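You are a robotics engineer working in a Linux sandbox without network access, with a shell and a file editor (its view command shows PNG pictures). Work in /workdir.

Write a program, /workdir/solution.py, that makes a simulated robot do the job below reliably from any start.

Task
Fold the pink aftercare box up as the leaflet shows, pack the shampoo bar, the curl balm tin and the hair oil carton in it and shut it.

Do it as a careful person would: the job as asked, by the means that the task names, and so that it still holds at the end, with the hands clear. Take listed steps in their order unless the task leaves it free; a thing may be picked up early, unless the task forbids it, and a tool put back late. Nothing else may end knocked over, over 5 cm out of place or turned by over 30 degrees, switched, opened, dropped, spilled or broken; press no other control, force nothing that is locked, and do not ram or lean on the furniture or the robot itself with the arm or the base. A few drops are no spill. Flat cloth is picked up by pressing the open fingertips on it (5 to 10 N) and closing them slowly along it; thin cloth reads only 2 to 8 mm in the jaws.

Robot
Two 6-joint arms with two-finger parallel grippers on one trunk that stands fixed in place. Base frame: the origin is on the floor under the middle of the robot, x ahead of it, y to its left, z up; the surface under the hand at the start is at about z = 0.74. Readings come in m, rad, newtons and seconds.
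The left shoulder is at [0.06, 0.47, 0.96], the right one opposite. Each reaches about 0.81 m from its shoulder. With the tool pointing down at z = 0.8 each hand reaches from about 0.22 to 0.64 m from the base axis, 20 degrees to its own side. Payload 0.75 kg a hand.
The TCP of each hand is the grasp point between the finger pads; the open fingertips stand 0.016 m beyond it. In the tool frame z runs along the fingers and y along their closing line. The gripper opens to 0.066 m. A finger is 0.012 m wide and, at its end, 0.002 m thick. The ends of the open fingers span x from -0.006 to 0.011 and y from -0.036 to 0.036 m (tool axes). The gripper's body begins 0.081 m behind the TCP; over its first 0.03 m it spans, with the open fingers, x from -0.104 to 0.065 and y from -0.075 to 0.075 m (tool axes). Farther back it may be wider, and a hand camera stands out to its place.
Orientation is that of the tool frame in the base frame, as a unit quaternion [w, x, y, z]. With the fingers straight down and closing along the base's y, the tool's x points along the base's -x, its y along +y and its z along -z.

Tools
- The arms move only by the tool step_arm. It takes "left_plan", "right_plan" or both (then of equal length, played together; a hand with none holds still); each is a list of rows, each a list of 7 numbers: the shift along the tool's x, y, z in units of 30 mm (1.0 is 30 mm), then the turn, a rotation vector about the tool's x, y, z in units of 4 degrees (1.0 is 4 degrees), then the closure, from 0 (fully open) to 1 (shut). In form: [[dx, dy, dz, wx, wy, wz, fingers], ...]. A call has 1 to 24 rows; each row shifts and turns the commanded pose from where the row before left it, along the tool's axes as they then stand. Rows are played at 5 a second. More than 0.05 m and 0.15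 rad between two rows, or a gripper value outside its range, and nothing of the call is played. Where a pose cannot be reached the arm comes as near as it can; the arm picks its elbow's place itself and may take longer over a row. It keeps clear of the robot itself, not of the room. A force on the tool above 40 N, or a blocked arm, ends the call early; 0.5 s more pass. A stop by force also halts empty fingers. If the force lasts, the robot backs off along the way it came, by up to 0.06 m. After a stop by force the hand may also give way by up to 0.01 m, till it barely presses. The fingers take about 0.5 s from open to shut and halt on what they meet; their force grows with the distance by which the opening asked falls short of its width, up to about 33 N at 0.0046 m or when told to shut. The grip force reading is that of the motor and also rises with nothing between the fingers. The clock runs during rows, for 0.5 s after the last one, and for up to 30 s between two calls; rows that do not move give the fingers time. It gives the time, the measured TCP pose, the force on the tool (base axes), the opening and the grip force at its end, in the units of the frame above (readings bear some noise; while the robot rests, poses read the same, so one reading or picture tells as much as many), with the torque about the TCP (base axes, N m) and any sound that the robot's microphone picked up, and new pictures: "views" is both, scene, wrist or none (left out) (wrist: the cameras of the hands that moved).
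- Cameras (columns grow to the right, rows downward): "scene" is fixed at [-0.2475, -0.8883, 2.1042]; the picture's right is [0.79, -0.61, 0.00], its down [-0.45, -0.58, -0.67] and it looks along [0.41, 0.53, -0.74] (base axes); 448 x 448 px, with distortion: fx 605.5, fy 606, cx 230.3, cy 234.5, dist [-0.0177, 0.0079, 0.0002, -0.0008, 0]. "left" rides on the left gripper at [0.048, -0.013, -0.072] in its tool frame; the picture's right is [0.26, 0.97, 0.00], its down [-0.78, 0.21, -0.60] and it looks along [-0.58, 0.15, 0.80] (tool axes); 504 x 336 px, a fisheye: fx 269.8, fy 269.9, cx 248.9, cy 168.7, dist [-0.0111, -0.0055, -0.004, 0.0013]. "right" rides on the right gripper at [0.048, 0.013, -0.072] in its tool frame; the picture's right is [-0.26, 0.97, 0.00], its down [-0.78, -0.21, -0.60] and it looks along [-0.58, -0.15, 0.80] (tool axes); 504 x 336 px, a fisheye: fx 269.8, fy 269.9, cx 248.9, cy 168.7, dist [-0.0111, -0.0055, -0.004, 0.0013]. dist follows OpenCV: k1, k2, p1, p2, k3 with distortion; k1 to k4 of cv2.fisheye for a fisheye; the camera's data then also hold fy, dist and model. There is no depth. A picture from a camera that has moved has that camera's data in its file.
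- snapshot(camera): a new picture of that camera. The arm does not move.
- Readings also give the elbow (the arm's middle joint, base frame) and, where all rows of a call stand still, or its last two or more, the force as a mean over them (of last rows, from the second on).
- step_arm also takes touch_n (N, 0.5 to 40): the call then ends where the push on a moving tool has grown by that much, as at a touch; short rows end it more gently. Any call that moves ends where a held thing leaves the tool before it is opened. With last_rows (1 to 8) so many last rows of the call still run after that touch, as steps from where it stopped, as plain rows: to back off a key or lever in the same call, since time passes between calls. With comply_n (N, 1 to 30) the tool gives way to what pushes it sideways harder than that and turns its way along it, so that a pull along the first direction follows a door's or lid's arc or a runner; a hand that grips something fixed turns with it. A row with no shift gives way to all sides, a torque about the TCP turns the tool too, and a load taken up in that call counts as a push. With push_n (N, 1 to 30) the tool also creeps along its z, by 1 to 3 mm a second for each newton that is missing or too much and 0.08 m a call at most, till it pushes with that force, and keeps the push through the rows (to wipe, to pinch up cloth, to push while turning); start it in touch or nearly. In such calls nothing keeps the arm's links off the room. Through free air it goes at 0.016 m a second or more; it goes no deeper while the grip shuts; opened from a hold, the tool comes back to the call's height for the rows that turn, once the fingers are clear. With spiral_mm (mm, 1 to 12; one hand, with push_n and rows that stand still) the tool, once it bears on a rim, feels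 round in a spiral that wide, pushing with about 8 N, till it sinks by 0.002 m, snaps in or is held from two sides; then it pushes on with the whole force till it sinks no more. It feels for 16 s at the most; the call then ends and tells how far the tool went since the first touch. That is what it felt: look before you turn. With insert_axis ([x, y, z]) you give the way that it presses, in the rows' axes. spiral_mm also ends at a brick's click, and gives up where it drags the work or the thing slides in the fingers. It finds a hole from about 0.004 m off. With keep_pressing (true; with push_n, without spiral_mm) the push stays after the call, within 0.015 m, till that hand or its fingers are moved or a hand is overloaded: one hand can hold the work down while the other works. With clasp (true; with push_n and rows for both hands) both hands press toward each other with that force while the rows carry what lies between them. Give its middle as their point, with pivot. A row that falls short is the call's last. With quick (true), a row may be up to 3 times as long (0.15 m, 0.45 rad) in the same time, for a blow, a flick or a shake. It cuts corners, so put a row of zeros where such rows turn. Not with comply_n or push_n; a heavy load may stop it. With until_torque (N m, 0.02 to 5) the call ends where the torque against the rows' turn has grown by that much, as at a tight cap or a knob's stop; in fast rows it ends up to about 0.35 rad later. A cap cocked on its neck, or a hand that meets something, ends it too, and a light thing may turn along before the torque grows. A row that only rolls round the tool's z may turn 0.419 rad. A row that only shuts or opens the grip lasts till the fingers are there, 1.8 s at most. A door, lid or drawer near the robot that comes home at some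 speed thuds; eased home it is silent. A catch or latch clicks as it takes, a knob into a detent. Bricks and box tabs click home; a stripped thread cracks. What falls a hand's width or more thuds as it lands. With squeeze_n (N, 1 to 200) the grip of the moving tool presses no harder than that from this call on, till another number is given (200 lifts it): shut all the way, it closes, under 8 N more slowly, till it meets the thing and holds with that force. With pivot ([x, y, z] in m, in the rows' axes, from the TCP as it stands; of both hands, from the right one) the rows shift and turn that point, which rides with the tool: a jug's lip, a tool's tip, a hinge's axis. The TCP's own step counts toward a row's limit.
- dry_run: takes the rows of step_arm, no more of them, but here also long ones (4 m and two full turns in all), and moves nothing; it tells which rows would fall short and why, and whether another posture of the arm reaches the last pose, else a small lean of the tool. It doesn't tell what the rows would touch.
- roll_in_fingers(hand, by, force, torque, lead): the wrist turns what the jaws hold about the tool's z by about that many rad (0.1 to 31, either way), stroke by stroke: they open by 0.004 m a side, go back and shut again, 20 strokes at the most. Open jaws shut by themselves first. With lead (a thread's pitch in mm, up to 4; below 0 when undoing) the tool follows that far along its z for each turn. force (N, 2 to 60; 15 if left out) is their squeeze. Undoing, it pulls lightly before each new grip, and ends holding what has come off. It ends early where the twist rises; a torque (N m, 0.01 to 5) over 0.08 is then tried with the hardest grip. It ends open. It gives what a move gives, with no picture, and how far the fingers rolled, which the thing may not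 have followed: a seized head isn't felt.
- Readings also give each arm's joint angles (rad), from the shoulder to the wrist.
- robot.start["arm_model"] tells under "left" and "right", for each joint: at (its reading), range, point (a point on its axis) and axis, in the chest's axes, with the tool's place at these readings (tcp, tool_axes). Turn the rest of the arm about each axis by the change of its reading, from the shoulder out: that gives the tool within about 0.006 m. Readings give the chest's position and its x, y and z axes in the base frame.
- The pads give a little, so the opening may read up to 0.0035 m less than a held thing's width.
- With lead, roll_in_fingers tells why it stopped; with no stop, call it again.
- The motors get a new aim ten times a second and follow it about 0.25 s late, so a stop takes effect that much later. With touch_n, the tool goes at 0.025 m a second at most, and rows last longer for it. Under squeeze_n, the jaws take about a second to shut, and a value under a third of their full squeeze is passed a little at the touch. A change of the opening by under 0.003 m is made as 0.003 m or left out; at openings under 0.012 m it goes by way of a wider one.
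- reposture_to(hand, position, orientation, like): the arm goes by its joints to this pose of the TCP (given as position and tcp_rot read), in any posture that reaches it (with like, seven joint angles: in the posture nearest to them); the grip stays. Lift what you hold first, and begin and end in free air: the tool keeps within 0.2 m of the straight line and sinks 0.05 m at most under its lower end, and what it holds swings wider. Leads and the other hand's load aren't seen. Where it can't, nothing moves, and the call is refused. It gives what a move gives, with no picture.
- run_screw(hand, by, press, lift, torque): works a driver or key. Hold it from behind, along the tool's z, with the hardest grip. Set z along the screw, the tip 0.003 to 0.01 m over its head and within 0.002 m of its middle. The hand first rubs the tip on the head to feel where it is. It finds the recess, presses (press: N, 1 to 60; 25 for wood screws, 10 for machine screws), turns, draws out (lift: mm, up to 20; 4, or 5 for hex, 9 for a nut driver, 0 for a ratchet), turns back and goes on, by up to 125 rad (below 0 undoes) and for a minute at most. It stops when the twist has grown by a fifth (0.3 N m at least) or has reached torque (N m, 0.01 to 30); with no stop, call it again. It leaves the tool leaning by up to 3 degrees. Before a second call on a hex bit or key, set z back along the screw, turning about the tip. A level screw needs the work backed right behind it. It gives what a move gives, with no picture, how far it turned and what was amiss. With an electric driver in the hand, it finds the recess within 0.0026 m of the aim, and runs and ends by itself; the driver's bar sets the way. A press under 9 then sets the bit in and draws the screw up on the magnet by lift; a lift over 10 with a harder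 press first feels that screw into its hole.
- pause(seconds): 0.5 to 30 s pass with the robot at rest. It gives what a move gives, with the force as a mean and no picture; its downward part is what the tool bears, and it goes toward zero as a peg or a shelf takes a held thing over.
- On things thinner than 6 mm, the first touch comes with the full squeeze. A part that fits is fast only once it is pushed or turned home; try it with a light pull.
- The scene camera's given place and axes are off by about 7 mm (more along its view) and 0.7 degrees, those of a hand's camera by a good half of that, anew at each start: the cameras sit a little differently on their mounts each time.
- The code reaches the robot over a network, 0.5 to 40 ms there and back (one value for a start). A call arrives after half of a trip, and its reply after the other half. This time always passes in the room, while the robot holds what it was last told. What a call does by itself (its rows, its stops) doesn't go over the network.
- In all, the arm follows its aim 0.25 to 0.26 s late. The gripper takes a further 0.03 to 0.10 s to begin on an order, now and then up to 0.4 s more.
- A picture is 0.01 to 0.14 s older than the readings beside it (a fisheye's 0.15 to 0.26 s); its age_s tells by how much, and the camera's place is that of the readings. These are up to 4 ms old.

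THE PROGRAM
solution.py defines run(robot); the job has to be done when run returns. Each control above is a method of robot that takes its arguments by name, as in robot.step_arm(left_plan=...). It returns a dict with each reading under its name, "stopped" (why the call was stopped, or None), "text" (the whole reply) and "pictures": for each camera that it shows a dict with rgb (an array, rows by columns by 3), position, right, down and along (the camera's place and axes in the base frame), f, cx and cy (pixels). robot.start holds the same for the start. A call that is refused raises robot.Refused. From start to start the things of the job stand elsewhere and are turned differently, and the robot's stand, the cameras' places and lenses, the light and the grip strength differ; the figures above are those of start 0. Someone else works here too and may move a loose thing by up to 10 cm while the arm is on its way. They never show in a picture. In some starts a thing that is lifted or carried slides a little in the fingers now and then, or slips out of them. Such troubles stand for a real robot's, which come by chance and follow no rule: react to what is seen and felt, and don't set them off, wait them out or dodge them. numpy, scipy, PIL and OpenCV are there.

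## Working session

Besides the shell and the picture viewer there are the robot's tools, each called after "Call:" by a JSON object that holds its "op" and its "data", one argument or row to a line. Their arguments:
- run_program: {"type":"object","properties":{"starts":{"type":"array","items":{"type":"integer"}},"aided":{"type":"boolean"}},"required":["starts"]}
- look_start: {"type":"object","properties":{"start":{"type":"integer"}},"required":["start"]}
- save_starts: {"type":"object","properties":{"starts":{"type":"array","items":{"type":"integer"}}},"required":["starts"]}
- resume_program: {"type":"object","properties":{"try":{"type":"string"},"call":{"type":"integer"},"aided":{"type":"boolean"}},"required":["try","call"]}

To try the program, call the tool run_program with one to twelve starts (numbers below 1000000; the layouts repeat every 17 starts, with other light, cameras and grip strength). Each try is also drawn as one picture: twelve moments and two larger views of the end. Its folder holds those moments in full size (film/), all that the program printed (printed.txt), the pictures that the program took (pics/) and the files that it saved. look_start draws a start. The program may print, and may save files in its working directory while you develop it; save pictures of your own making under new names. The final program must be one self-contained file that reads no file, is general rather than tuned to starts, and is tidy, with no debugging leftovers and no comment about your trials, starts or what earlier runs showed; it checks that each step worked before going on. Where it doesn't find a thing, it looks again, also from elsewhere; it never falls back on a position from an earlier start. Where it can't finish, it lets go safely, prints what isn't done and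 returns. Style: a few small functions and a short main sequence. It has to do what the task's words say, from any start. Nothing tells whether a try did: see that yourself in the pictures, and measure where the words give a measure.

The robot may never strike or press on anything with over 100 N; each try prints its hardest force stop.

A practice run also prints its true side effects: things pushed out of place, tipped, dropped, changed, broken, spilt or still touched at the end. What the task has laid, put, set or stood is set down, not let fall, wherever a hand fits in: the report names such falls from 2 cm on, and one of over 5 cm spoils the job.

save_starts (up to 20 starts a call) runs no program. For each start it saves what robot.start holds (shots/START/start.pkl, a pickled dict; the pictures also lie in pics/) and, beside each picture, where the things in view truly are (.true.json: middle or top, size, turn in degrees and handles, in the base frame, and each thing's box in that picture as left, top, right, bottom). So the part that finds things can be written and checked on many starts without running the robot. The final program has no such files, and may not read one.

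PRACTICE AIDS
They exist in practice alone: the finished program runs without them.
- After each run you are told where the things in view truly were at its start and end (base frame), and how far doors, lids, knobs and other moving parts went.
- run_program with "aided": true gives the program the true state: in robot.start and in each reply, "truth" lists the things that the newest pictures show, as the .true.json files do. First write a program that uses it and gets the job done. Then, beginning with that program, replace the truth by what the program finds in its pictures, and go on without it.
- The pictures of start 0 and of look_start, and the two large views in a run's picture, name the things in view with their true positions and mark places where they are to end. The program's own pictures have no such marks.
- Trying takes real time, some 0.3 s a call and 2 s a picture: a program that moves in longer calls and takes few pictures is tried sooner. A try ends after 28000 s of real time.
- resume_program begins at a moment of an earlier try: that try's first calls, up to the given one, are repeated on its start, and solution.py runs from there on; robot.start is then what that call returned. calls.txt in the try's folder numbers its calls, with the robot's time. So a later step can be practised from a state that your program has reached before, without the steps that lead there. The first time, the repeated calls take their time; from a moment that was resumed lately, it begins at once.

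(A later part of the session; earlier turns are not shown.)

Call:
{"op": "run_program", "data": {
  "starts": [26,31,23,27],
  "aided": true
}}

```text
start 26: the program ran to its end; ended at 1351 s after 783 calls; force stops 2, the hardest at 41 N; side effects: none; picture: runs/072_start26/film.png
truly, at the start (base frame, m): pink aftercare box middle [0.495, 0.214, 0.741], turned -8.0 degrees; shampoo bar middle [0.447, -0.106, 0.754], turned -70.0 degrees; pink aftercare box inside top [0.495, 0.216, 0.743], turned -8.0 degrees; curl balm tin middle [0.522, -0.085, 0.754], turned -82.0 degrees; hair oil carton middle [0.592, -0.066, 0.754], turned -77.0 degrees; goods tray middle [0.519, -0.086, 0.745], turned -74.0 degrees; pink aftercare box left front ear middle [0.376, 0.128, 0.741], turned to -0.0 degrees (shut 90.0, open 0.0); pink aftercare box inner wall middle [0.473, 0.059, 0.741], turned to 0.0 degrees (shut 90.0, open 0.0); pink aftercare box left side middle [0.39, 0.229, 0.741], turned to -0.0 degrees (shut 90.0, open 0.0); pink aftercare box wall top middle [0.477, 0.086, 0.741], turned to -0.0 degrees (shut 90.0, open 0.0); pink aftercare box front wall middle [0.481, 0.114, 0.741], turned to -0.0 degrees (shut 90.0, open 0.0); pink aftercare box left back ear middle [0.405, 0.329, 0.741], turned to 0.0 degrees (shut 90.0, open 0.0); pink aftercare box right front ear middle [0.585, 0.097, 0.741], turned to -0.0 degrees (shut 90.0, open 0.0); pink aftercare box back wall middle [0.51, 0.314, 0.741], turned to -0.0 degrees (shut 90.0, open 0.0); pink aftercare box left lid wing middle [0.429, 0.426, 0.741], turned to 0.0 degrees (shut 90.0, open 0.0); pink aftercare box right side middle [0.6, 0.199, 0.741], turned to -0.0 degrees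 (shut 90.0, open 0.0)
truly, at the end (base frame, m): pink aftercare box middle [0.362, 0.09, 0.741], turned 0.0 degrees; pink aftercare box inside top [0.362, 0.092, 0.743], turned 0.0 degrees; pink aftercare box back wall middle [0.363, 0.168, 0.766], turned to 87.6 degrees (shut 90.0, open 0.0); pink aftercare box lid middle [0.362, 0.097, 0.787], turned to 95.0 degrees (shut 90.0, open 0.0); pink aftercare box left lid wing middle [0.286, 0.096, 0.768], turned to 90.3 degrees (shut 90.0, open 0.0); pink aftercare box left side middle [0.281, 0.091, 0.766], turned to 89.7 degrees (shut 90.0, open 0.0); pink aftercare box right side middle [0.444, 0.09, 0.766], turned to 89.7 degrees (shut 90.0, open 0.0); pink aftercare box wall top middle [0.362, 0.017, 0.791], turned to 79.1 degrees (shut 90.0, open 0.0); pink aftercare box inner wall middle [0.362, 0.021, 0.768], turned to 99.9 degrees (shut 90.0, open 0.0); pink aftercare box front wall middle [0.362, 0.014, 0.766], turned to 89.5 degrees (shut 90.0, open 0.0); goods tray middle [0.519, -0.086, 0.745], turned -74.0 degrees
truly, parts that move: pink aftercare box left front ear turns from 90 (shut) to 0 (open) degrees: -0 at the start, -34.5 to 163.3 on the way, 89.6 at the end; pink aftercare box inner wall turns from 90 (shut) to 0 (open) degrees: 0 at the start, -0.2 to 108.8 on the way, 99.9 at the end; pink aftercare box left side turns from 90 (shut) to 0 (open) degrees: -0 at the start, -0 to 150.4 on the way, 89.7 at the end; pink aftercare box wall top turns from 90 (shut) to 0 (open) degrees: -0 at the start, -0.1 to 97.3 on the way, 79.1 at the end; pink aftercare box front wall turns from 90 (shut) to 0 (open) degrees: -0 at the start, -3.1 to 90.6 on the way, 89.5 at the end; pink aftercare box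 left back ear turns from 90 (shut) to 0 (open) degrees: 0 at the start, -35 to 165.2 on the way, 89.8 at the end; pink aftercare box right front ear turns from 90 (shut) to 0 (open) degrees: -0 at the start, -19.7 to 161.5 on the way, 89.6 at the end; pink aftercare box back wall turns from 90 (shut) to 0 (open) degrees: -0 at the start, -1.2 to 90.5 on the way, 87.6 at the end
folding the left side - stopped in row 6 (left hand): the force on the tool passed its limit at 40 N (the readings are from after the stop); the commanded pose is now the measured one
folding the left side - stopped in row 1 (left hand): the force on the tool passed its limit at 41 N (the readings are from after the stop); the commanded pose is now the measured one
packing the hair oil carton - stopped in row 4 (right hand): the held thing left the tool; the commanded pose is now the measured one
packing the hair oil carton - stopped in row 4 (right hand): the held thing left the tool; the commanded pose is now the measured one

start 31: the program ran to its end; ended at 1318 s after 776 calls; force stops 1, the hardest at 52 N; side effects: none; picture: runs/072_start31/film.png
truly, at the start (base frame, m): pink aftercare box middle [0.381, 0.161, 0.741], turned 21.0 degrees; shampoo bar middle [0.423, -0.138, 0.754], turned 163.0 degrees; pink aftercare box inside top [0.381, 0.162, 0.743], turned 21.0 degrees; curl balm tin middle [0.395, -0.21, 0.754], turned 151.0 degrees; hair oil carton middle [0.369, -0.279, 0.754], turned 156.0 degrees; goods tray middle [0.396, -0.208, 0.745], turned 159.0 degrees; pink aftercare box left front ear middle [0.32, 0.027, 0.741], turned to -0.0 degrees (shut 90.0, open 0.0); pink aftercare box left side middle [0.282, 0.122, 0.741], turned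 to -0.0 degrees (shut 90.0, open 0.0); pink aftercare box front wall middle [0.418, 0.066, 0.741], turned to -0.0 degrees (shut 90.0, open 0.0); pink aftercare box wall top middle [0.428, 0.041, 0.741], turned to -0.0 degrees (shut 90.0, open 0.0); pink aftercare box left back ear middle [0.246, 0.216, 0.741], turned to 0.0 degrees (shut 90.0, open 0.0); pink aftercare box inner wall middle [0.438, 0.015, 0.741], turned to 0.0 degrees (shut 90.0, open 0.0); pink aftercare box back wall middle [0.344, 0.255, 0.741], turned to -0.0 degrees (shut 90.0, open 0.0); pink aftercare box right front ear middle [0.517, 0.104, 0.741], turned to -0.0 degrees (shut 90.0, open 0.0); pink aftercare box right side middle [0.48, 0.199, 0.741], turned to -0.0 degrees (shut 90.0, open 0.0); pink aftercare box left lid wing middle [0.219, 0.313, 0.741], turned to 0.0 degrees (shut 90.0, open 0.0)
truly, at the end (base frame, m): pink aftercare box middle [0.37, 0.067, 0.741], turned 1.0 degrees; pink aftercare box back wall middle [0.369, 0.145, 0.766], turned to 87.6 degrees (shut 90.0, open 0.0); goods tray middle [0.396, -0.208, 0.745], turned 159.0 degrees; pink aftercare box lid middle [0.37, 0.074, 0.787], turned to 95.0 degrees (shut 90.0, open 0.0); pink aftercare box left lid wing middle [0.293, 0.071, 0.768], turned to 90.4 degrees (shut 90.0, open 0.0); pink aftercare box left side middle [0.288, 0.066, 0.766], turned to 89.7 degrees (shut 90.0, open 0.0); pink aftercare box right side middle [0.451, 0.068, 0.766], turned to 89.7 degrees (shut 90.0, open 0.0); pink aftercare box wall top middle [0.371, -0.007, 0.791], turned to 79.6 degrees (shut 90.0, open 0.0); pink aftercare box lid flap middle [0.37, 0.002, 0.764], turned to 84.7 degrees (shut 90.0, open 0.0); pink aftercare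 box inner wall middle [0.371, -0.003, 0.768], turned to 99.4 degrees (shut 90.0, open 0.0); box leaflet middle [0.64, 0.097, 0.873], turned -86.0 degrees; pink aftercare box front wall middle [0.371, -0.01, 0.766], turned to 89.5 degrees (shut 90.0, open 0.0)
truly, parts that move: pink aftercare box left front ear turns from 90 (shut) to 0 (open) degrees: -0 at the start, -35.7 to 161.9 on the way, 89.6 at the end; pink aftercare box left side turns from 90 (shut) to 0 (open) degrees: -0 at the start, -0 to 150.7 on the way, 89.7 at the end; pink aftercare box front wall turns from 90 (shut) to 0 (open) degrees: -0 at the start, -3.8 to 90.7 on the way, 89.5 at the end; pink aftercare box wall top turns from 90 (shut) to 0 (open) degrees: -0 at the start, -0.1 to 97.7 on the way, 79.6 at the end; pink aftercare box left back ear turns from 90 (shut) to 0 (open) degrees: 0 at the start, -36.2 to 164.3 on the way, 89.6 at the end; pink aftercare box inner wall turns from 90 (shut) to 0 (open) degrees: 0 at the start, -0.7 to 110.5 on the way, 99.4 at the end; pink aftercare box back wall turns from 90 (shut) to 0 (open) degrees: -0 at the start, -1.2 to 90.5 on the way, 87.6 at the end; pink aftercare box right front ear turns from 90 (shut) to 0 (open) degrees: -0 at the start, -18 to 159.9 on the way, 89.6 at the end
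folding the left lid wing - stopped in row 5 (left hand): the force on the tool passed its limit at 52 N (the readings are from after the stop); the commanded pose is now the measured one

start 23: the program ran to its end; ended at 1373 s after 800 calls; force stops 2, the hardest at 42 N; side effects: none; picture: runs/072_start23/film.png
truly, at the start (base frame, m): pink aftercare box middle [0.47, 0.101, 0.741], turned -11.0 degrees; shampoo bar middle [0.53, -0.236, 0.754], turned 75.0 degrees; pink aftercare box inside top [0.47, 0.103, 0.743], turned -11.0 degrees; curl balm tin middle [0.456, -0.21, 0.754], turned 63.0 degrees; hair oil carton middle [0.388, -0.186, 0.754], turned 68.0 degrees; goods tray middle [0.459, -0.211, 0.745], turned 71.0 degrees; pink aftercare box inner wall middle [0.441, -0.053, 0.741], turned to 0.0 degrees (shut 90.0, open 0.0); pink aftercare box wall top middle [0.446, -0.026, 0.741], turned to -0.0 degrees (shut 90.0, open 0.0); pink aftercare box left side middle [0.366, 0.121, 0.741], turned to -0.0 degrees (shut 90.0, open 0.0); pink aftercare box left front ear middle [0.347, 0.02, 0.741], turned to -0.0 degrees (shut 90.0, open 0.0); pink aftercare box front wall middle [0.452, 0.001, 0.741], turned to -0.0 degrees (shut 90.0, open 0.0); pink aftercare box left back ear middle [0.385, 0.22, 0.741], turned to 0.0 degrees (shut 90.0, open 0.0); pink aftercare box right front ear middle [0.556, -0.019, 0.741], turned to -0.0 degrees (shut 90.0, open 0.0); pink aftercare box back wall middle [0.489, 0.201, 0.741], turned to -0.0 degrees (shut 90.0, open 0.0); pink aftercare box left lid wing middle [0.413, 0.316, 0.741], turned to 0.0 degrees (shut 90.0, open 0.0); pink aftercare box right side middle [0.575, 0.081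, 0.741], turned to -0.0 degrees (shut 90.0, open 0.0)
truly, at the end (base frame, m): pink aftercare box middle [0.374, 0.074, 0.741], turned 0.0 degrees; pink aftercare box back wall middle [0.375, 0.152, 0.766], turned to 87.6 degrees (shut 90.0, open 0.0); goods tray middle [0.459, -0.211, 0.745], turned 71.0 degrees; pink aftercare box lid middle [0.374, 0.081, 0.787], turned to 95.0 degrees (shut 90.0, open 0.0); pink aftercare box left lid wing middle [0.297, 0.079, 0.768], turned to 90.2 degrees (shut 90.0, open 0.0); pink aftercare box left side middle [0.293, 0.075, 0.766], turned to 89.7 degrees (shut 90.0, open 0.0); pink aftercare box right side middle [0.456, 0.074, 0.766], turned to 89.7 degrees (shut 90.0, open 0.0); pink aftercare box wall top middle [0.374, 0.001, 0.791], turned to 78.9 degrees (shut 90.0, open 0.0); pink aftercare box inner wall middle [0.374, 0.004, 0.768], turned to 100.1 degrees (shut 90.0, open 0.0); pink aftercare box front wall middle [0.374, -0.003, 0.766], turned to 89.5 degrees (shut 90.0, open 0.0)
truly, parts that move: pink aftercare box inner wall turns from 90 (shut) to 0 (open) degrees: 0 at the start, 0 to 110.5 on the way, 100.1 at the end; pink aftercare box wall top turns from 90 (shut) to 0 (open) degrees: -0 at the start, -0.1 to 97 on the way, 78.9 at the end; pink aftercare box left side turns from 90 (shut) to 0 (open) degrees: -0 at the start, -0 to 145 on the way, 89.7 at the end; pink aftercare box left front ear turns from 90 (shut) to 0 (open) degrees: -0 at the start, -19.1 to 162.3 on the way, 89.6 at the end; pink aftercare box front wall turns from 90 (shut) to 0 (open) degrees: -0 at the start, -3.2 to 90.7 on the way, 89.5 at the end; pink aftercare box left back ear turns from 90 (shut) to 0 (open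) degrees: 0 at the start, -19.4 to 165.4 on the way, 89.8 at the end; pink aftercare box right front ear turns from 90 (shut) to 0 (open) degrees: -0 at the start, -18.3 to 161 on the way, 89.6 at the end; pink aftercare box back wall turns from 90 (shut) to 0 (open) degrees: -0 at the start, -1.2 to 90.5 on the way, 87.6 at the end
folding the left side - stopped in row 3 (left hand): the force on the tool passed its limit at 42 N (the readings are from after the stop); the commanded pose is now the measured one
folding the left side - stopped in row 5 (left hand): the force on the tool passed its limit at 40 N (the readings are from after the stop); the commanded pose is now the measured one
packing the curl balm tin - it is not between the fingers

start 27: the program ran to its end; ended at 1151 s after 682 calls; force stops 1, the hardest at 40 N; side effects: none; picture: runs/072_start27/film.png
truly, at the start (base frame, m): pink aftercare box middle [0.441, 0.227, 0.741], turned -9.0 degrees; shampoo bar middle [0.443, -0.057, 0.754], turned 108.0 degrees; pink aftercare box inside top [0.441, 0.229, 0.743], turned -9.0 degrees; curl balm tin middle [0.367, -0.076, 0.754], turned 96.0 degrees; hair oil carton middle [0.296, -0.093, 0.754], turned 101.0 degrees; goods tray middle [0.37, -0.075, 0.745], turned 104.0 degrees; pink aftercare box left front ear middle [0.32, 0.143, 0.741], turned to -0.0 degrees (shut 90.0, open 0.0); pink aftercare box left side middle [0.336, 0.244, 0.741], turned to -0.0 degrees (shut 90.0, open 0.0); pink aftercare box wall top middle [0.421, 0.1, 0.741], turned to -0.0 degrees (shut 90.0, open 0.0); pink aftercare box inner wall middle [0.416, 0.073, 0.741], turned to 0.0 degrees (shut 90.0, open 0.0); pink aftercare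 box front wall middle [0.425, 0.127, 0.741], turned to -0.0 degrees (shut 90.0, open 0.0); pink aftercare box left back ear middle [0.352, 0.344, 0.741], turned to 0.0 degrees (shut 90.0, open 0.0); pink aftercare box right front ear middle [0.529, 0.11, 0.741], turned to -0.0 degrees (shut 90.0, open 0.0); pink aftercare box back wall middle [0.457, 0.328, 0.741], turned to -0.0 degrees (shut 90.0, open 0.0); pink aftercare box right side middle [0.546, 0.211, 0.741], turned to -0.0 degrees (shut 90.0, open 0.0)
truly, at the end (base frame, m): pink aftercare box middle [0.297, 0.17, 0.742], turned 62.0 degrees; shampoo bar middle [0.443, -0.058, 0.754], turned 107.0 degrees; pink aftercare box inside top [0.296, 0.17, 0.743], turned 62.0 degrees; curl balm tin middle [0.367, -0.076, 0.754], turned 95.0 degrees; hair oil carton middle [0.296, -0.093, 0.754], turned 100.0 degrees; pink aftercare box right side middle [0.337, 0.245, 0.767], turned to 81.3 degrees (shut 90.0, open 0.0); pink aftercare box right back ear middle [0.259, 0.255, 0.77], turned to 89.0 degrees (shut 90.0, open 0.0); pink aftercare box right front ear middle [0.389, 0.185, 0.771], turned to 87.9 degrees (shut 90.0, open 0.0); pink aftercare box inner wall middle [0.372, 0.13, 0.796], turned to 70.4 degrees (shut 90.0, open 0.0); pink aftercare box wall top middle [0.392, 0.12, 0.784], turned to 35.5 degrees (shut 90.0, open 0.0); pink aftercare box back wall middle [0.208, 0.217, 0.742], turned to -0.8 degrees (shut 90.0, open 0.0); pink aftercare box front wall middle [0.379, 0.127, 0.761], turned to 51.7 degrees (shut 90.0, open 0.0); pink aftercare box left back ear middle [0.206, 0.154, 0.769], turned to 89.9 degrees (shut 90.0, open 0.0); pink aftercare box left front ear middle [0.337, 0.087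, 0.769], turned to 88.3 degrees (shut 90.0, open 0.0); pink aftercare box lid middle [0.123, 0.261, 0.739], turned to -1.1 degrees (shut 90.0, open 0.0); pink aftercare box left side middle [0.258, 0.095, 0.766], turned to 84.7 degrees (shut 90.0, open 0.0)
truly, parts that move: pink aftercare box left front ear turns from 90 (shut) to 0 (open) degrees: -0 at the start, -22.2 to 162.3 on the way, 88.3 at the end; pink aftercare box left side turns from 90 (shut) to 0 (open) degrees: -0 at the start, -0 to 146.2 on the way, 84.7 at the end; pink aftercare box wall top turns from 90 (shut) to 0 (open) degrees: -0 at the start, -0.1 to 68.2 on the way, 35.5 at the end; pink aftercare box inner wall turns from 90 (shut) to 0 (open) degrees: 0 at the start, -0.2 to 122.3 on the way, 70.4 at the end; pink aftercare box front wall turns from 90 (shut) to 0 (open) degrees: -0 at the start, -4.5 to 91.2 on the way, 51.7 at the end; pink aftercare box left back ear turns from 90 (shut) to 0 (open) degrees: 0 at the start, -22.5 to 164.5 on the way, 89.9 at the end; pink aftercare box right front ear turns from 90 (shut) to 0 (open) degrees: -0 at the start, -10.1 to 159.7 on the way, 87.9 at the end; pink aftercare box back wall turns from 90 (shut) to 0 (open) degrees: -0 at the start, -2.1 to 3.5 on the way, -0.8 at the end
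rolling the front wall in - the box is no longer where it was
rolling the front wall in - stopped in row 4 (left hand): the force on the tool passed its limit at 40 N (the readings are from after the stop); the commanded pose is now the measured one
Not done: the box is not to be made out
```

```bash
cd /workdir
cd runs; sed -n '/STAGE fold_front/,$p' 072_start27/log.txt | cut -c1-180 | grep -v "^   [0-9]* l \(rock\|jaws\|caught\)" | tail -75
```

```text
438 STAGE fold_front t739 real 914
  440 l glance 0.69 of 89 by -0 -2 
447 STOP stopped in row 8 (left hand): the held thing left the tool; the commanded pose is now the measured one
  462 l off 5,-157,73 e5,-4,9 w 66.1 g 0.0 F-0,-0,-4 (403 232 1 y-2 t0)
467 LOOK t787 q0.92 (396 226 -3) err -0 -1 0.1 wt:0 iw:4[-0] peak 30
  469 l glance 0.72 of 88 by -1 0 
484 STOP stopped in row 2 (left hand): the held thing left the tool; the commanded pose is now the measured one
  493 l off 2,-156,71 e2,-3,6 w 65.5 g 0.0 F0,0,-4 (408 235 1 y-3 t0)
498 LOOK t839 q0.95 (401 229 -3) err -0 -1 0.5 lsi:81 wt:0 iw:4[1] peak 30
  500 l glance 0.77 of 86 by -0 -0 
  523 l off 0,-153,61 e-0,0,-3 w 66.1 g 0.2 F-0,0,-3 (408 244 1 y-3 t0) wt:4
528 LOOK t890 q0.88 (402 238 -4) err 1 -1 0.2 wt:0[4] iw:0[5] peak 32
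  530 l glance 0.60 of 78 by 1 2 
  552 l off 4,-150,59 e4,3,-5 w 65.5 g 0.0 F0,-1,-4 (415 242 1 y-3 t0)
557 LOOK t940 q0.94 (408 236 -4) err 0 -1 -0.1 wt:13[5] iw:0[13] peak 36
  559 l glance 0.67 of 65 by -1 1 
  563 l holds 0,46,4 e0,0,0 w 0.0 g 25.7 F-4,1,16 (415 242 0 y-3 t0)
   569 r raise -25,-148,20 e0,3,1 w 49.9 g 0.0 F-3,-4,3 (415 242 0 y-3 t0)
   570 r raise -25,-145,41 e0,-0,-4 w 49.9 g 0.4 F1,2,-4 (415 242 0 y-3 t0) fw:6 wt:9 iw:18
   571 r raise -24,-132,63 e1,-1,-5 w 50.2 g 0.3 F-1,-2,-5 (415 242 0 y-3 t0) fw:16 wt:14 iw:24
   572 r raise -23,-114,83 e2,-2,-3 w 50.2 g 0.6 F-5,-9,0 (415 242 0 y-3 t0) fw:32 wt:16 iw:28
   573 r raise -20,-92,98 e5,-3,0 w 50.2 g 1.0 F-6,-10,1 (415 242 0 y-3 t0) fw:49
582 LOOK t975 q0.94 (408 237 -4) err 1 -1 -0.1 fw:21 wt:15[7] iw:6[16] peak 21
  584 l glance 0.82 of 56 by -0 -1 
  589 l carried 88,3,29 e6,3,0 w 2.3 g 16.0 F4,0,4 (386 106 3 y0 t2) rsi:90 fw:27 wt:7 iw:16
594 LOOK t999 q0.78 (373 101 -1) err -1 -1 -0.1 fw:24[21] wt:15[7] iw:0[16] peak 12
 596 l glance 0.28 of 76 by -1 1 MOVED
596 PRINT rolling the front wall in - the box is no longer where it was
604 LOOK t1014 q0.79 (373 101 -1) err -1 -1 -0.1 fw:28[21] wt:14[7] iw:0[16] peak 8
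  610 l holds 1,45,5 e1,-1,1 w 0.0 g 25.2 F-3,5,17 (381 106 3 y0 t2) rsi:81 bw:2
  614 r curl 20 86 -46,-120,80 e4,1,2 w 53.9 g 0.2 F-3,-7,0 (381 106 0 y0 t0) fw:61 wt:16 iw:27 bw:0
  615 r curl -14 89 -49,-89,79 e1,-1,-1 w 56.8 g 0.1 F-3,-7,2 (381 106 0 y0 t0) fw:84 iw:26
  616 r curl -25 81 -50,-80,71 e0,-1,-2 w 56.8 g 0.1 F-3,-6,3 (381 106 0 y0 t0) rfe:92 lfe:92 fw:91 iw:29
  617 r curl -32 72 -50,-73,64 e0,-1,-2 w 56.8 g 0.3 F-4,-6,4 (381 106 0 y0 t0) rfe:96 lfe:95 wt:26 iw:39
  618 r curl -35 62 -50,-70,57 e0,-1,-1 w 57.1 g 0.6 F-4,-6,5 (381 106 0 y0 t0) wt:38 iw:42
  619 r curl -35 52 -50,-66,50 e0,1,1 w 51.3 g 1.0 F-4,-6,6 (381 106 0 y0 t0) wt:43 iw:52
  620 r curl -34 42 -50,-65,43 e0,-1,2 w 43.8 g 0.1 F-3,-6,7 (381 106 0 y0 t0) wt:38 iw:73
  621 r curl -33 31 -48,-62,37 e2,2,5 w 40.9 g 0.2 F-1,-3,8 (381 106 0 y0 t0) rsi:83 lsi:83 rfe:93 lfe:93 wt:36 iw:87
  622 r curl -31 21 -48,-60,30 e2,4,8 w 38.3 g 0.9 F-4,-4,8 (381 106 0 y0 t0) iw:96
623 STOP stopped in row 2 (right hand): the held thing left the tool; the commanded pose is now the measured one
624 STOP stopped in row 1 (right hand): the held thing left the tool; the commanded pose is now the measured one
  625 r curl -28 12 -49,-61,21 e1,4,7 w 33.6 g 3.1 F-4,-8,0 (381 106 1 y0 t0) rsi:86 lsi:86 rfe:91 lfe:91 iw:106
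  626 r curl -26 6 -46,-61,22 e4,5,14 w 30.2 g 4.7 F-6,-13,1 (384 108 1 y0 t0) iw:110
  627 r rub (3,) -46,-69,22 e4,5,12 w 8.1 g 30.1 F6,11,-3 (385 111 1 y-1 t0) rsi:88 lsi:88 wt:57 iw:122
  632 l press 57,-75,52 e-3,-5,-3 w 0.0 g 25.4 F7,-5,13 (381 113 2 y0 t1) wt:59 iw:120
  633 r rub (-4, 4) -48,-66,22 e2,7,12 w 8.1 g 30.4 F-5,-9,-2 (381 114 1 y0 t0)
  634 l press 55,-74,51 e-5,-3,-4 w 0.0 g 25.3 F-2,-0,22 (381 114 0 y0 t0)
  635 r rub (-4, 4) -48,-66,22 e2,7,12 w 8.1 g 30.7 F-5,-10,-1 (381 114 1 y0 t0)
  636 l press 56,-74,51 e-4,-3,-4 w 0.0 g 25.4 F-8,4,28 (381 114 0 y0 t0)
  637 r rub (-4, 4) -48,-66,22 e2,7,12 w 8.1 g 30.2 F-5,-9,-1 (381 114 0 y0 t0)
  643 l holds 0,45,5 e-0,-1,1 w 0.0 g 25.9 F0,-1,17 (382 115 1 y0 t1)
  644 r rub (3,) -48,-65,22 e2,8,13 w 8.1 g 30.5 F1,4,-7 (382 115 1 y0 t0)
  649 l press 59,-72,53 e-1,-2,-2 w 0.0 g 26.1 F-5,1,14 (382 114 2 y0 t1)
  650 r rub (-4, 4) -49,-66,23 e1,7,13 w 8.1 g 30.1 F-3,-9,-1 (381 114 1 y0 t0)
  651 l press 58,-71,53 e-2,-1,-2 w 0.0 g 27.1 F4,-4,26 (381 114 1 y0 t0)
  652 r rub (-4, 4) -49,-65,22 e1,8,12 w 8.1 g 30.9 F-7,-12,-2 (381 114 0 y0 t0) wt:60
  653 l press 58,-71,52 e-2,-1,-3 w 0.0 g 26.9 F7,-5,34 (381 114 0 y0 t0) iw:119
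  654 r rub (-4, 4) -49,-65,22 e1,8,12 w 8.1 g 31.2 F-6,-10,-2 (381 114 1 y0 t0)
658 STOP stopped in row 4 (left hand): the force on the tool passed its limit at 40 N (the readings are from after the 
658 PRINT rolling the front wall in - stopped in row 4 (left hand): the force on the tool passed its limit at 40 N (the readings are from after the stop); the commanded pose is now
663 STOP stopped in row 1 (right hand): the held thing left the tool; the commanded pose is now the measured one
670 LOOK t1115 q0.29 (338 -16 7) err 48 -182 -53.8 rsi:99[81] rbe:5[89] lbe:82[90] fw:75[52] wt:54[36] iw:72 rlw:43[0] llw:8[0] lf:96[0] peak 35
674 LOOK t1124 q0.33 (318 175 -24) err 29 10 -85.1 rsi:83 lsi:78[85] rfe:52[88] rbe:104[89] lfe:60[88] lbe:92 fw:47[52] wt:47[36] iw:52[70] bw:101[-1] li:73[-0] rlw:53[0] llw:60[0]
678 LOOK t1139 q0.33 (300 184 -25) err 10 19 -86.2 rsi:96[81] lsi:101[85] rbe:86[89] lfe:66[88] lbe:79[90] fw:49[52] wt:41[36] iw:53[70] bw:81[-1] li:13[-0] peak 9
678 PRINT Not done: the box is not to be made out
```

```bash
cd /workdir/runs; sed -n '/STAGE fold_front/,/^557/p' 072_start27/log.txt | cut -c1-130; grep -n -E "^ *(65[4-9]|66[0-3]) " 072_start27/calls.txt | cut -c1-250; head -3 072_start27/calls.txt | cut -c1-300;  grep CAL 072_start27/log.txt
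```

```text
438 STAGE fold_front t739 real 914
  440 l glance 0.69 of 89 by -0 -2 
   446 l caught 1,-152,3 e1,1,1 w 60.0 g 15.8 F-1,0,27 (396 228 1 y-1 t0) lsi:85 lbe:91
447 STOP stopped in row 8 (left hand): the held thing left the tool; the commanded pose is now the measured one
   448 l rock 24 1,-148,15 e1,-1,0 w 52.5 g 0.1 F-1,1,16 (396 229 0 y-1 t0)
   449 l rock 2 1,-148,5 e1,-2,1 w 47.0 g 0.0 F-2,1,12 (395 229 1 y-1 t0)
   450 l jaws -1 53 0,-150,4 e0,-3,2 w 52.8 g 0.0 F-4,4,15 (395 230 1 y-1 t0)
   452 l caught 0,-150,4 e0,-3,2 w 52.8 g 0.0 F2,-2,15 (395 230 1 y-1 t0)
   453 l rock 16 0,-148,11 e0,-3,1 w 47.3 g 0.1 F1,-4,16 (395 230 1 y-1 t0)
   454 l rock 32 0,-142,15 e0,-2,-0 w 38.9 g 0.1 F3,-3,12 (395 230 1 y-1 t0) rfe:97
   455 l rock 44 -1,-136,17 e-1,-2,1 w 31.3 g 0.1 F-5,2,19 (400 230 0 y-3 t0) rsi:92 rfe:108
   457 l jaws 44 36 3,-136,19 e3,-2,4 w 35.4 g 0.0 F-4,1,9 (403 231 0 y-2 t0)
   460 l jaws 0 66 2,-152,5 e2,1,2 w 66.1 g 0.1 F-4,6,3 (402 234 1 y-2 t0) rsi:81 rfe:88
  462 l off 5,-157,73 e5,-4,9 w 66.1 g 0.0 F-0,-0,-4 (403 232 1 y-2 t0)
467 LOOK t787 q0.92 (396 226 -3) err -0 -1 0.1 wt:0 iw:4[-0] peak 30
  469 l glance 0.72 of 88 by -1 0 
   476 l caught -1,-150,3 e-1,3,1 w 58.6 g 12.9 F-2,1,26 (403 231 1 y-2 t0)
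   477 l rock 24 -1,-148,15 e-1,-1,1 w 55.1 g 5.8 F1,-1,23 (403 231 1 y-2 t0) wt:15 iw:15
   478 l rock 2 -1,-151,5 e-1,-2,1 w 51.0 g 0.0 F-0,-1,18 (403 234 1 y-2 t0) wt:0 iw:-0
   479 l jaws -1 56 -1,-152,3 e-1,-3,1 w 56.8 g 0.0 F-1,-1,18 (403 235 1 y-2 t0)
   482 l caught -1,-151,3 e-1,-2,1 w 53.6 g 0.1 F1,-2,22 (403 235 1 y-2 t0)
   483 l rock 16 -1,-148,11 e-1,-3,1 w 51.6 g 7.9 F1,-3,24 (403 235 1 y-2 t0) wt:9 iw:10
484 STOP stopped in row 2 (left hand): the held thing left the tool; the commanded pose is now the measured one
   485 l rock 32 -1,-142,16 e-1,-1,-0 w 44.4 g 0.0 F-1,1,14 (403 235 1 y-2 t0) rfe:95 wt:2 iw:1
   486 l rock 44 -2,-139,20 e-2,-3,2 w 35.4 g 0.0 F-4,-0,18 (405 234 1 y-2 t0) rsi:91 lsi:81 rfe:102
   488 l jaws 44 40 -1,-138,21 e-1,-4,4 w 39.4 g 0.0 F-4,1,10 (407 234 0 y-3 t0) rfe:104
   491 l jaws 0 66 -1,-154,4 e-1,-1,1 w 66.1 g 0.1 F-5,4,7 (407 237 1 y-3 t0) rsi:81 rfe:88
  493 l off 2,-156,71 e2,-3,6 w 65.5 g 0.0 F0,0,-4 (408 235 1 y-3 t0)
498 LOOK t839 q0.95 (401 229 -3) err -0 -1 0.5 lsi:81 wt:0 iw:4[1] peak 30
  500 l glance 0.77 of 86 by -0 -0 
   507 l caught -1,-150,3 e-1,3,1 w 59.7 g 12.5 F-6,6,23 (408 234 1 y-2 t0)
   508 l rock 24 0,-148,15 e-0,-1,0 w 56.0 g 4.2 F-1,2,22 (408 234 1 y-2 t0) wt:17 iw:15
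   509 l rock 2 0,-150,5 e-0,-1,1 w 51.0 g 0.0 F-6,4,21 (408 237 1 y-2 t0) wt:1 iw:0
   510 l jaws -1 56 -1,-152,3 e-1,-4,1 w 56.3 g 0.0 F-2,1,18 (408 237 1 y-2 t0)
   513 l caught -1,-151,3 e-1,-2,1 w 53.1 g 4.6 F4,-4,19 (408 237 1 y-3 t0)
   514 l rock 16 0,-149,11 e-0,-4,1 w 52.5 g 7.5 F2,-3,22 (408 237 1 y-3 t0) wt:11 iw:10
   515 l rock 32 -1,-146,18 e-1,-5,1 w 50.5 g 9.1 F2,-2,20 (408 237 1 y-2 t0) wt:20 iw:17
   516 l rock 44 -2,-143,19 e-2,-5,-1 w 42.0 g 0.1 F2,-5,15 (410 237 1 y-3 t0) wt:0 iw:5
   518 l jaws 44 46 -2,-144,21 e-2,-7,1 w 45.2 g 0.0 F1,-3,12 (410 238 1 y-3 t0)
   521 l jaws 0 66 -3,-158,4 e-3,-5,1 w 64.7 g 0.1 F-3,1,13 (408 240 1 y-3 t0)
  523 l off 0,-153,61 e-0,0,-3 w 66.1 g 0.2 F-0,0,-3 (408 244 1 y-3 t0) wt:4
528 LOOK t890 q0.88 (402 238 -4) err 1 -1 0.2 wt:0[4] iw:0[5] peak 32
  530 l glance 0.60 of 78 by 1 2 
   536 l caught 1,-150,3 e1,4,1 w 57.4 g 13.1 F-5,4,27 (408 244 1 y-3 t0)
   537 l rock 24 1,-146,15 e1,0,1 w 55.4 g 9.7 F2,-1,31 (408 244 1 y-3 t0) wt:17 iw:22
   538 l rock 2 0,-150,5 e0,-2,1 w 53.6 g 11.2 F-2,-0,22 (408 244 1 y-3 t0) wt:6 iw:9
   539 l jaws -1 59 -1,-151,3 e-1,-1,1 w 59.2 g 0.0 F-4,3,27 (408 246 0 y-3 t0)
   542 l caught 0,-148,3 e-0,2,1 w 53.1 g 6.6 F-1,-1,23 (408 246 1 y-3 t0)
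   543 l rock 16 0,-146,11 e-0,-0,1 w 51.9 g 8.2 F-1,-1,25 (408 246 0 y-3 t0) wt:15 iw:19
   544 l rock 32 -2,-145,17 e-2,-3,1 w 46.7 g 2.4 F-3,-1,24 (408 247 1 y-3 t0) rsi:86 wt:20 iw:29
   545 l rock 44 0,-142,29 e-0,-6,10 w 40.0 g 0.1 F-10,3,34 (414 247 0 y-4 t0) rfe:90 lfe:93 fw:6 iw:36
   547 l jaws 44 44 -1,-143,30 e-1,-7,12 w 41.5 g 0.0 F-7,-0,30 (414 247 1 y-4 t0) lsi:79 wt:18 iw:32
   550 l jaws 0 66 3,-147,4 e3,6,1 w 66.1 g 1.4 F-6,7,19 (415 243 1 y-3 t0) rsi:81 lsi:81 rfe:88 lfe:89 fw:-0 wt:5 iw:12
  552 l off 4,-150,59 e4,3,-5 w 65.5 g 0.0 F0,-1,-4 (415 242 1 y-3 t0)
557 LOOK t940 q0.94 (408 236 -4) err 0 -1 -0.1 wt:13[5] iw:0[13] peak 36
654:654 1089.3 s step_arm
655:655 1091.5 s step_arm
656:656 1093.1 s reposture_to
657:657 1094.4 s step_arm
658:658 1096.3 s step_arm
659:659 1097.6 s step_arm
660:660 1099.3 s step_arm
661:661 1100.7 s step_arm
662:662 1102.6 s step_arm
663:663 1104.1 s step_arm
1 1.6 s reposture_to
2 2.3 s step_arm
3 3.2 s reposture_to
16 CAL left 6 0.23 [-0.2  0.  -0.   2.2  0.9 -2.9] [1.  0.  1.2 2.4 2.2 3.4] [-0.5  0.2  0.2] (436 224 -10)
30 CAL right 5 0.24 [-0.4  0.3  0.3 -1.5  3.1 -1. ] [-1.6  2.9  1.8 -2.5 -3.   1.2] [-0.3 -0.1  0.1] (436 224 -10)
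98 CAL left 6 0.27 [-0.   0.1 -0.   2.2  0.9 -2.9] [0.1 0.  1.6 2.6 2.2 3.2] [-0.5  0.2  0.2] (384 220 -1)
112 CAL right 6 0.26 [-0.5  0.7 -0.  -1.6  3.2 -0.7] [-6.3  1.5  3.2 -2.4 -3.5  1.2] [-0.3 -0.   0. ] (384 220 -1)
```

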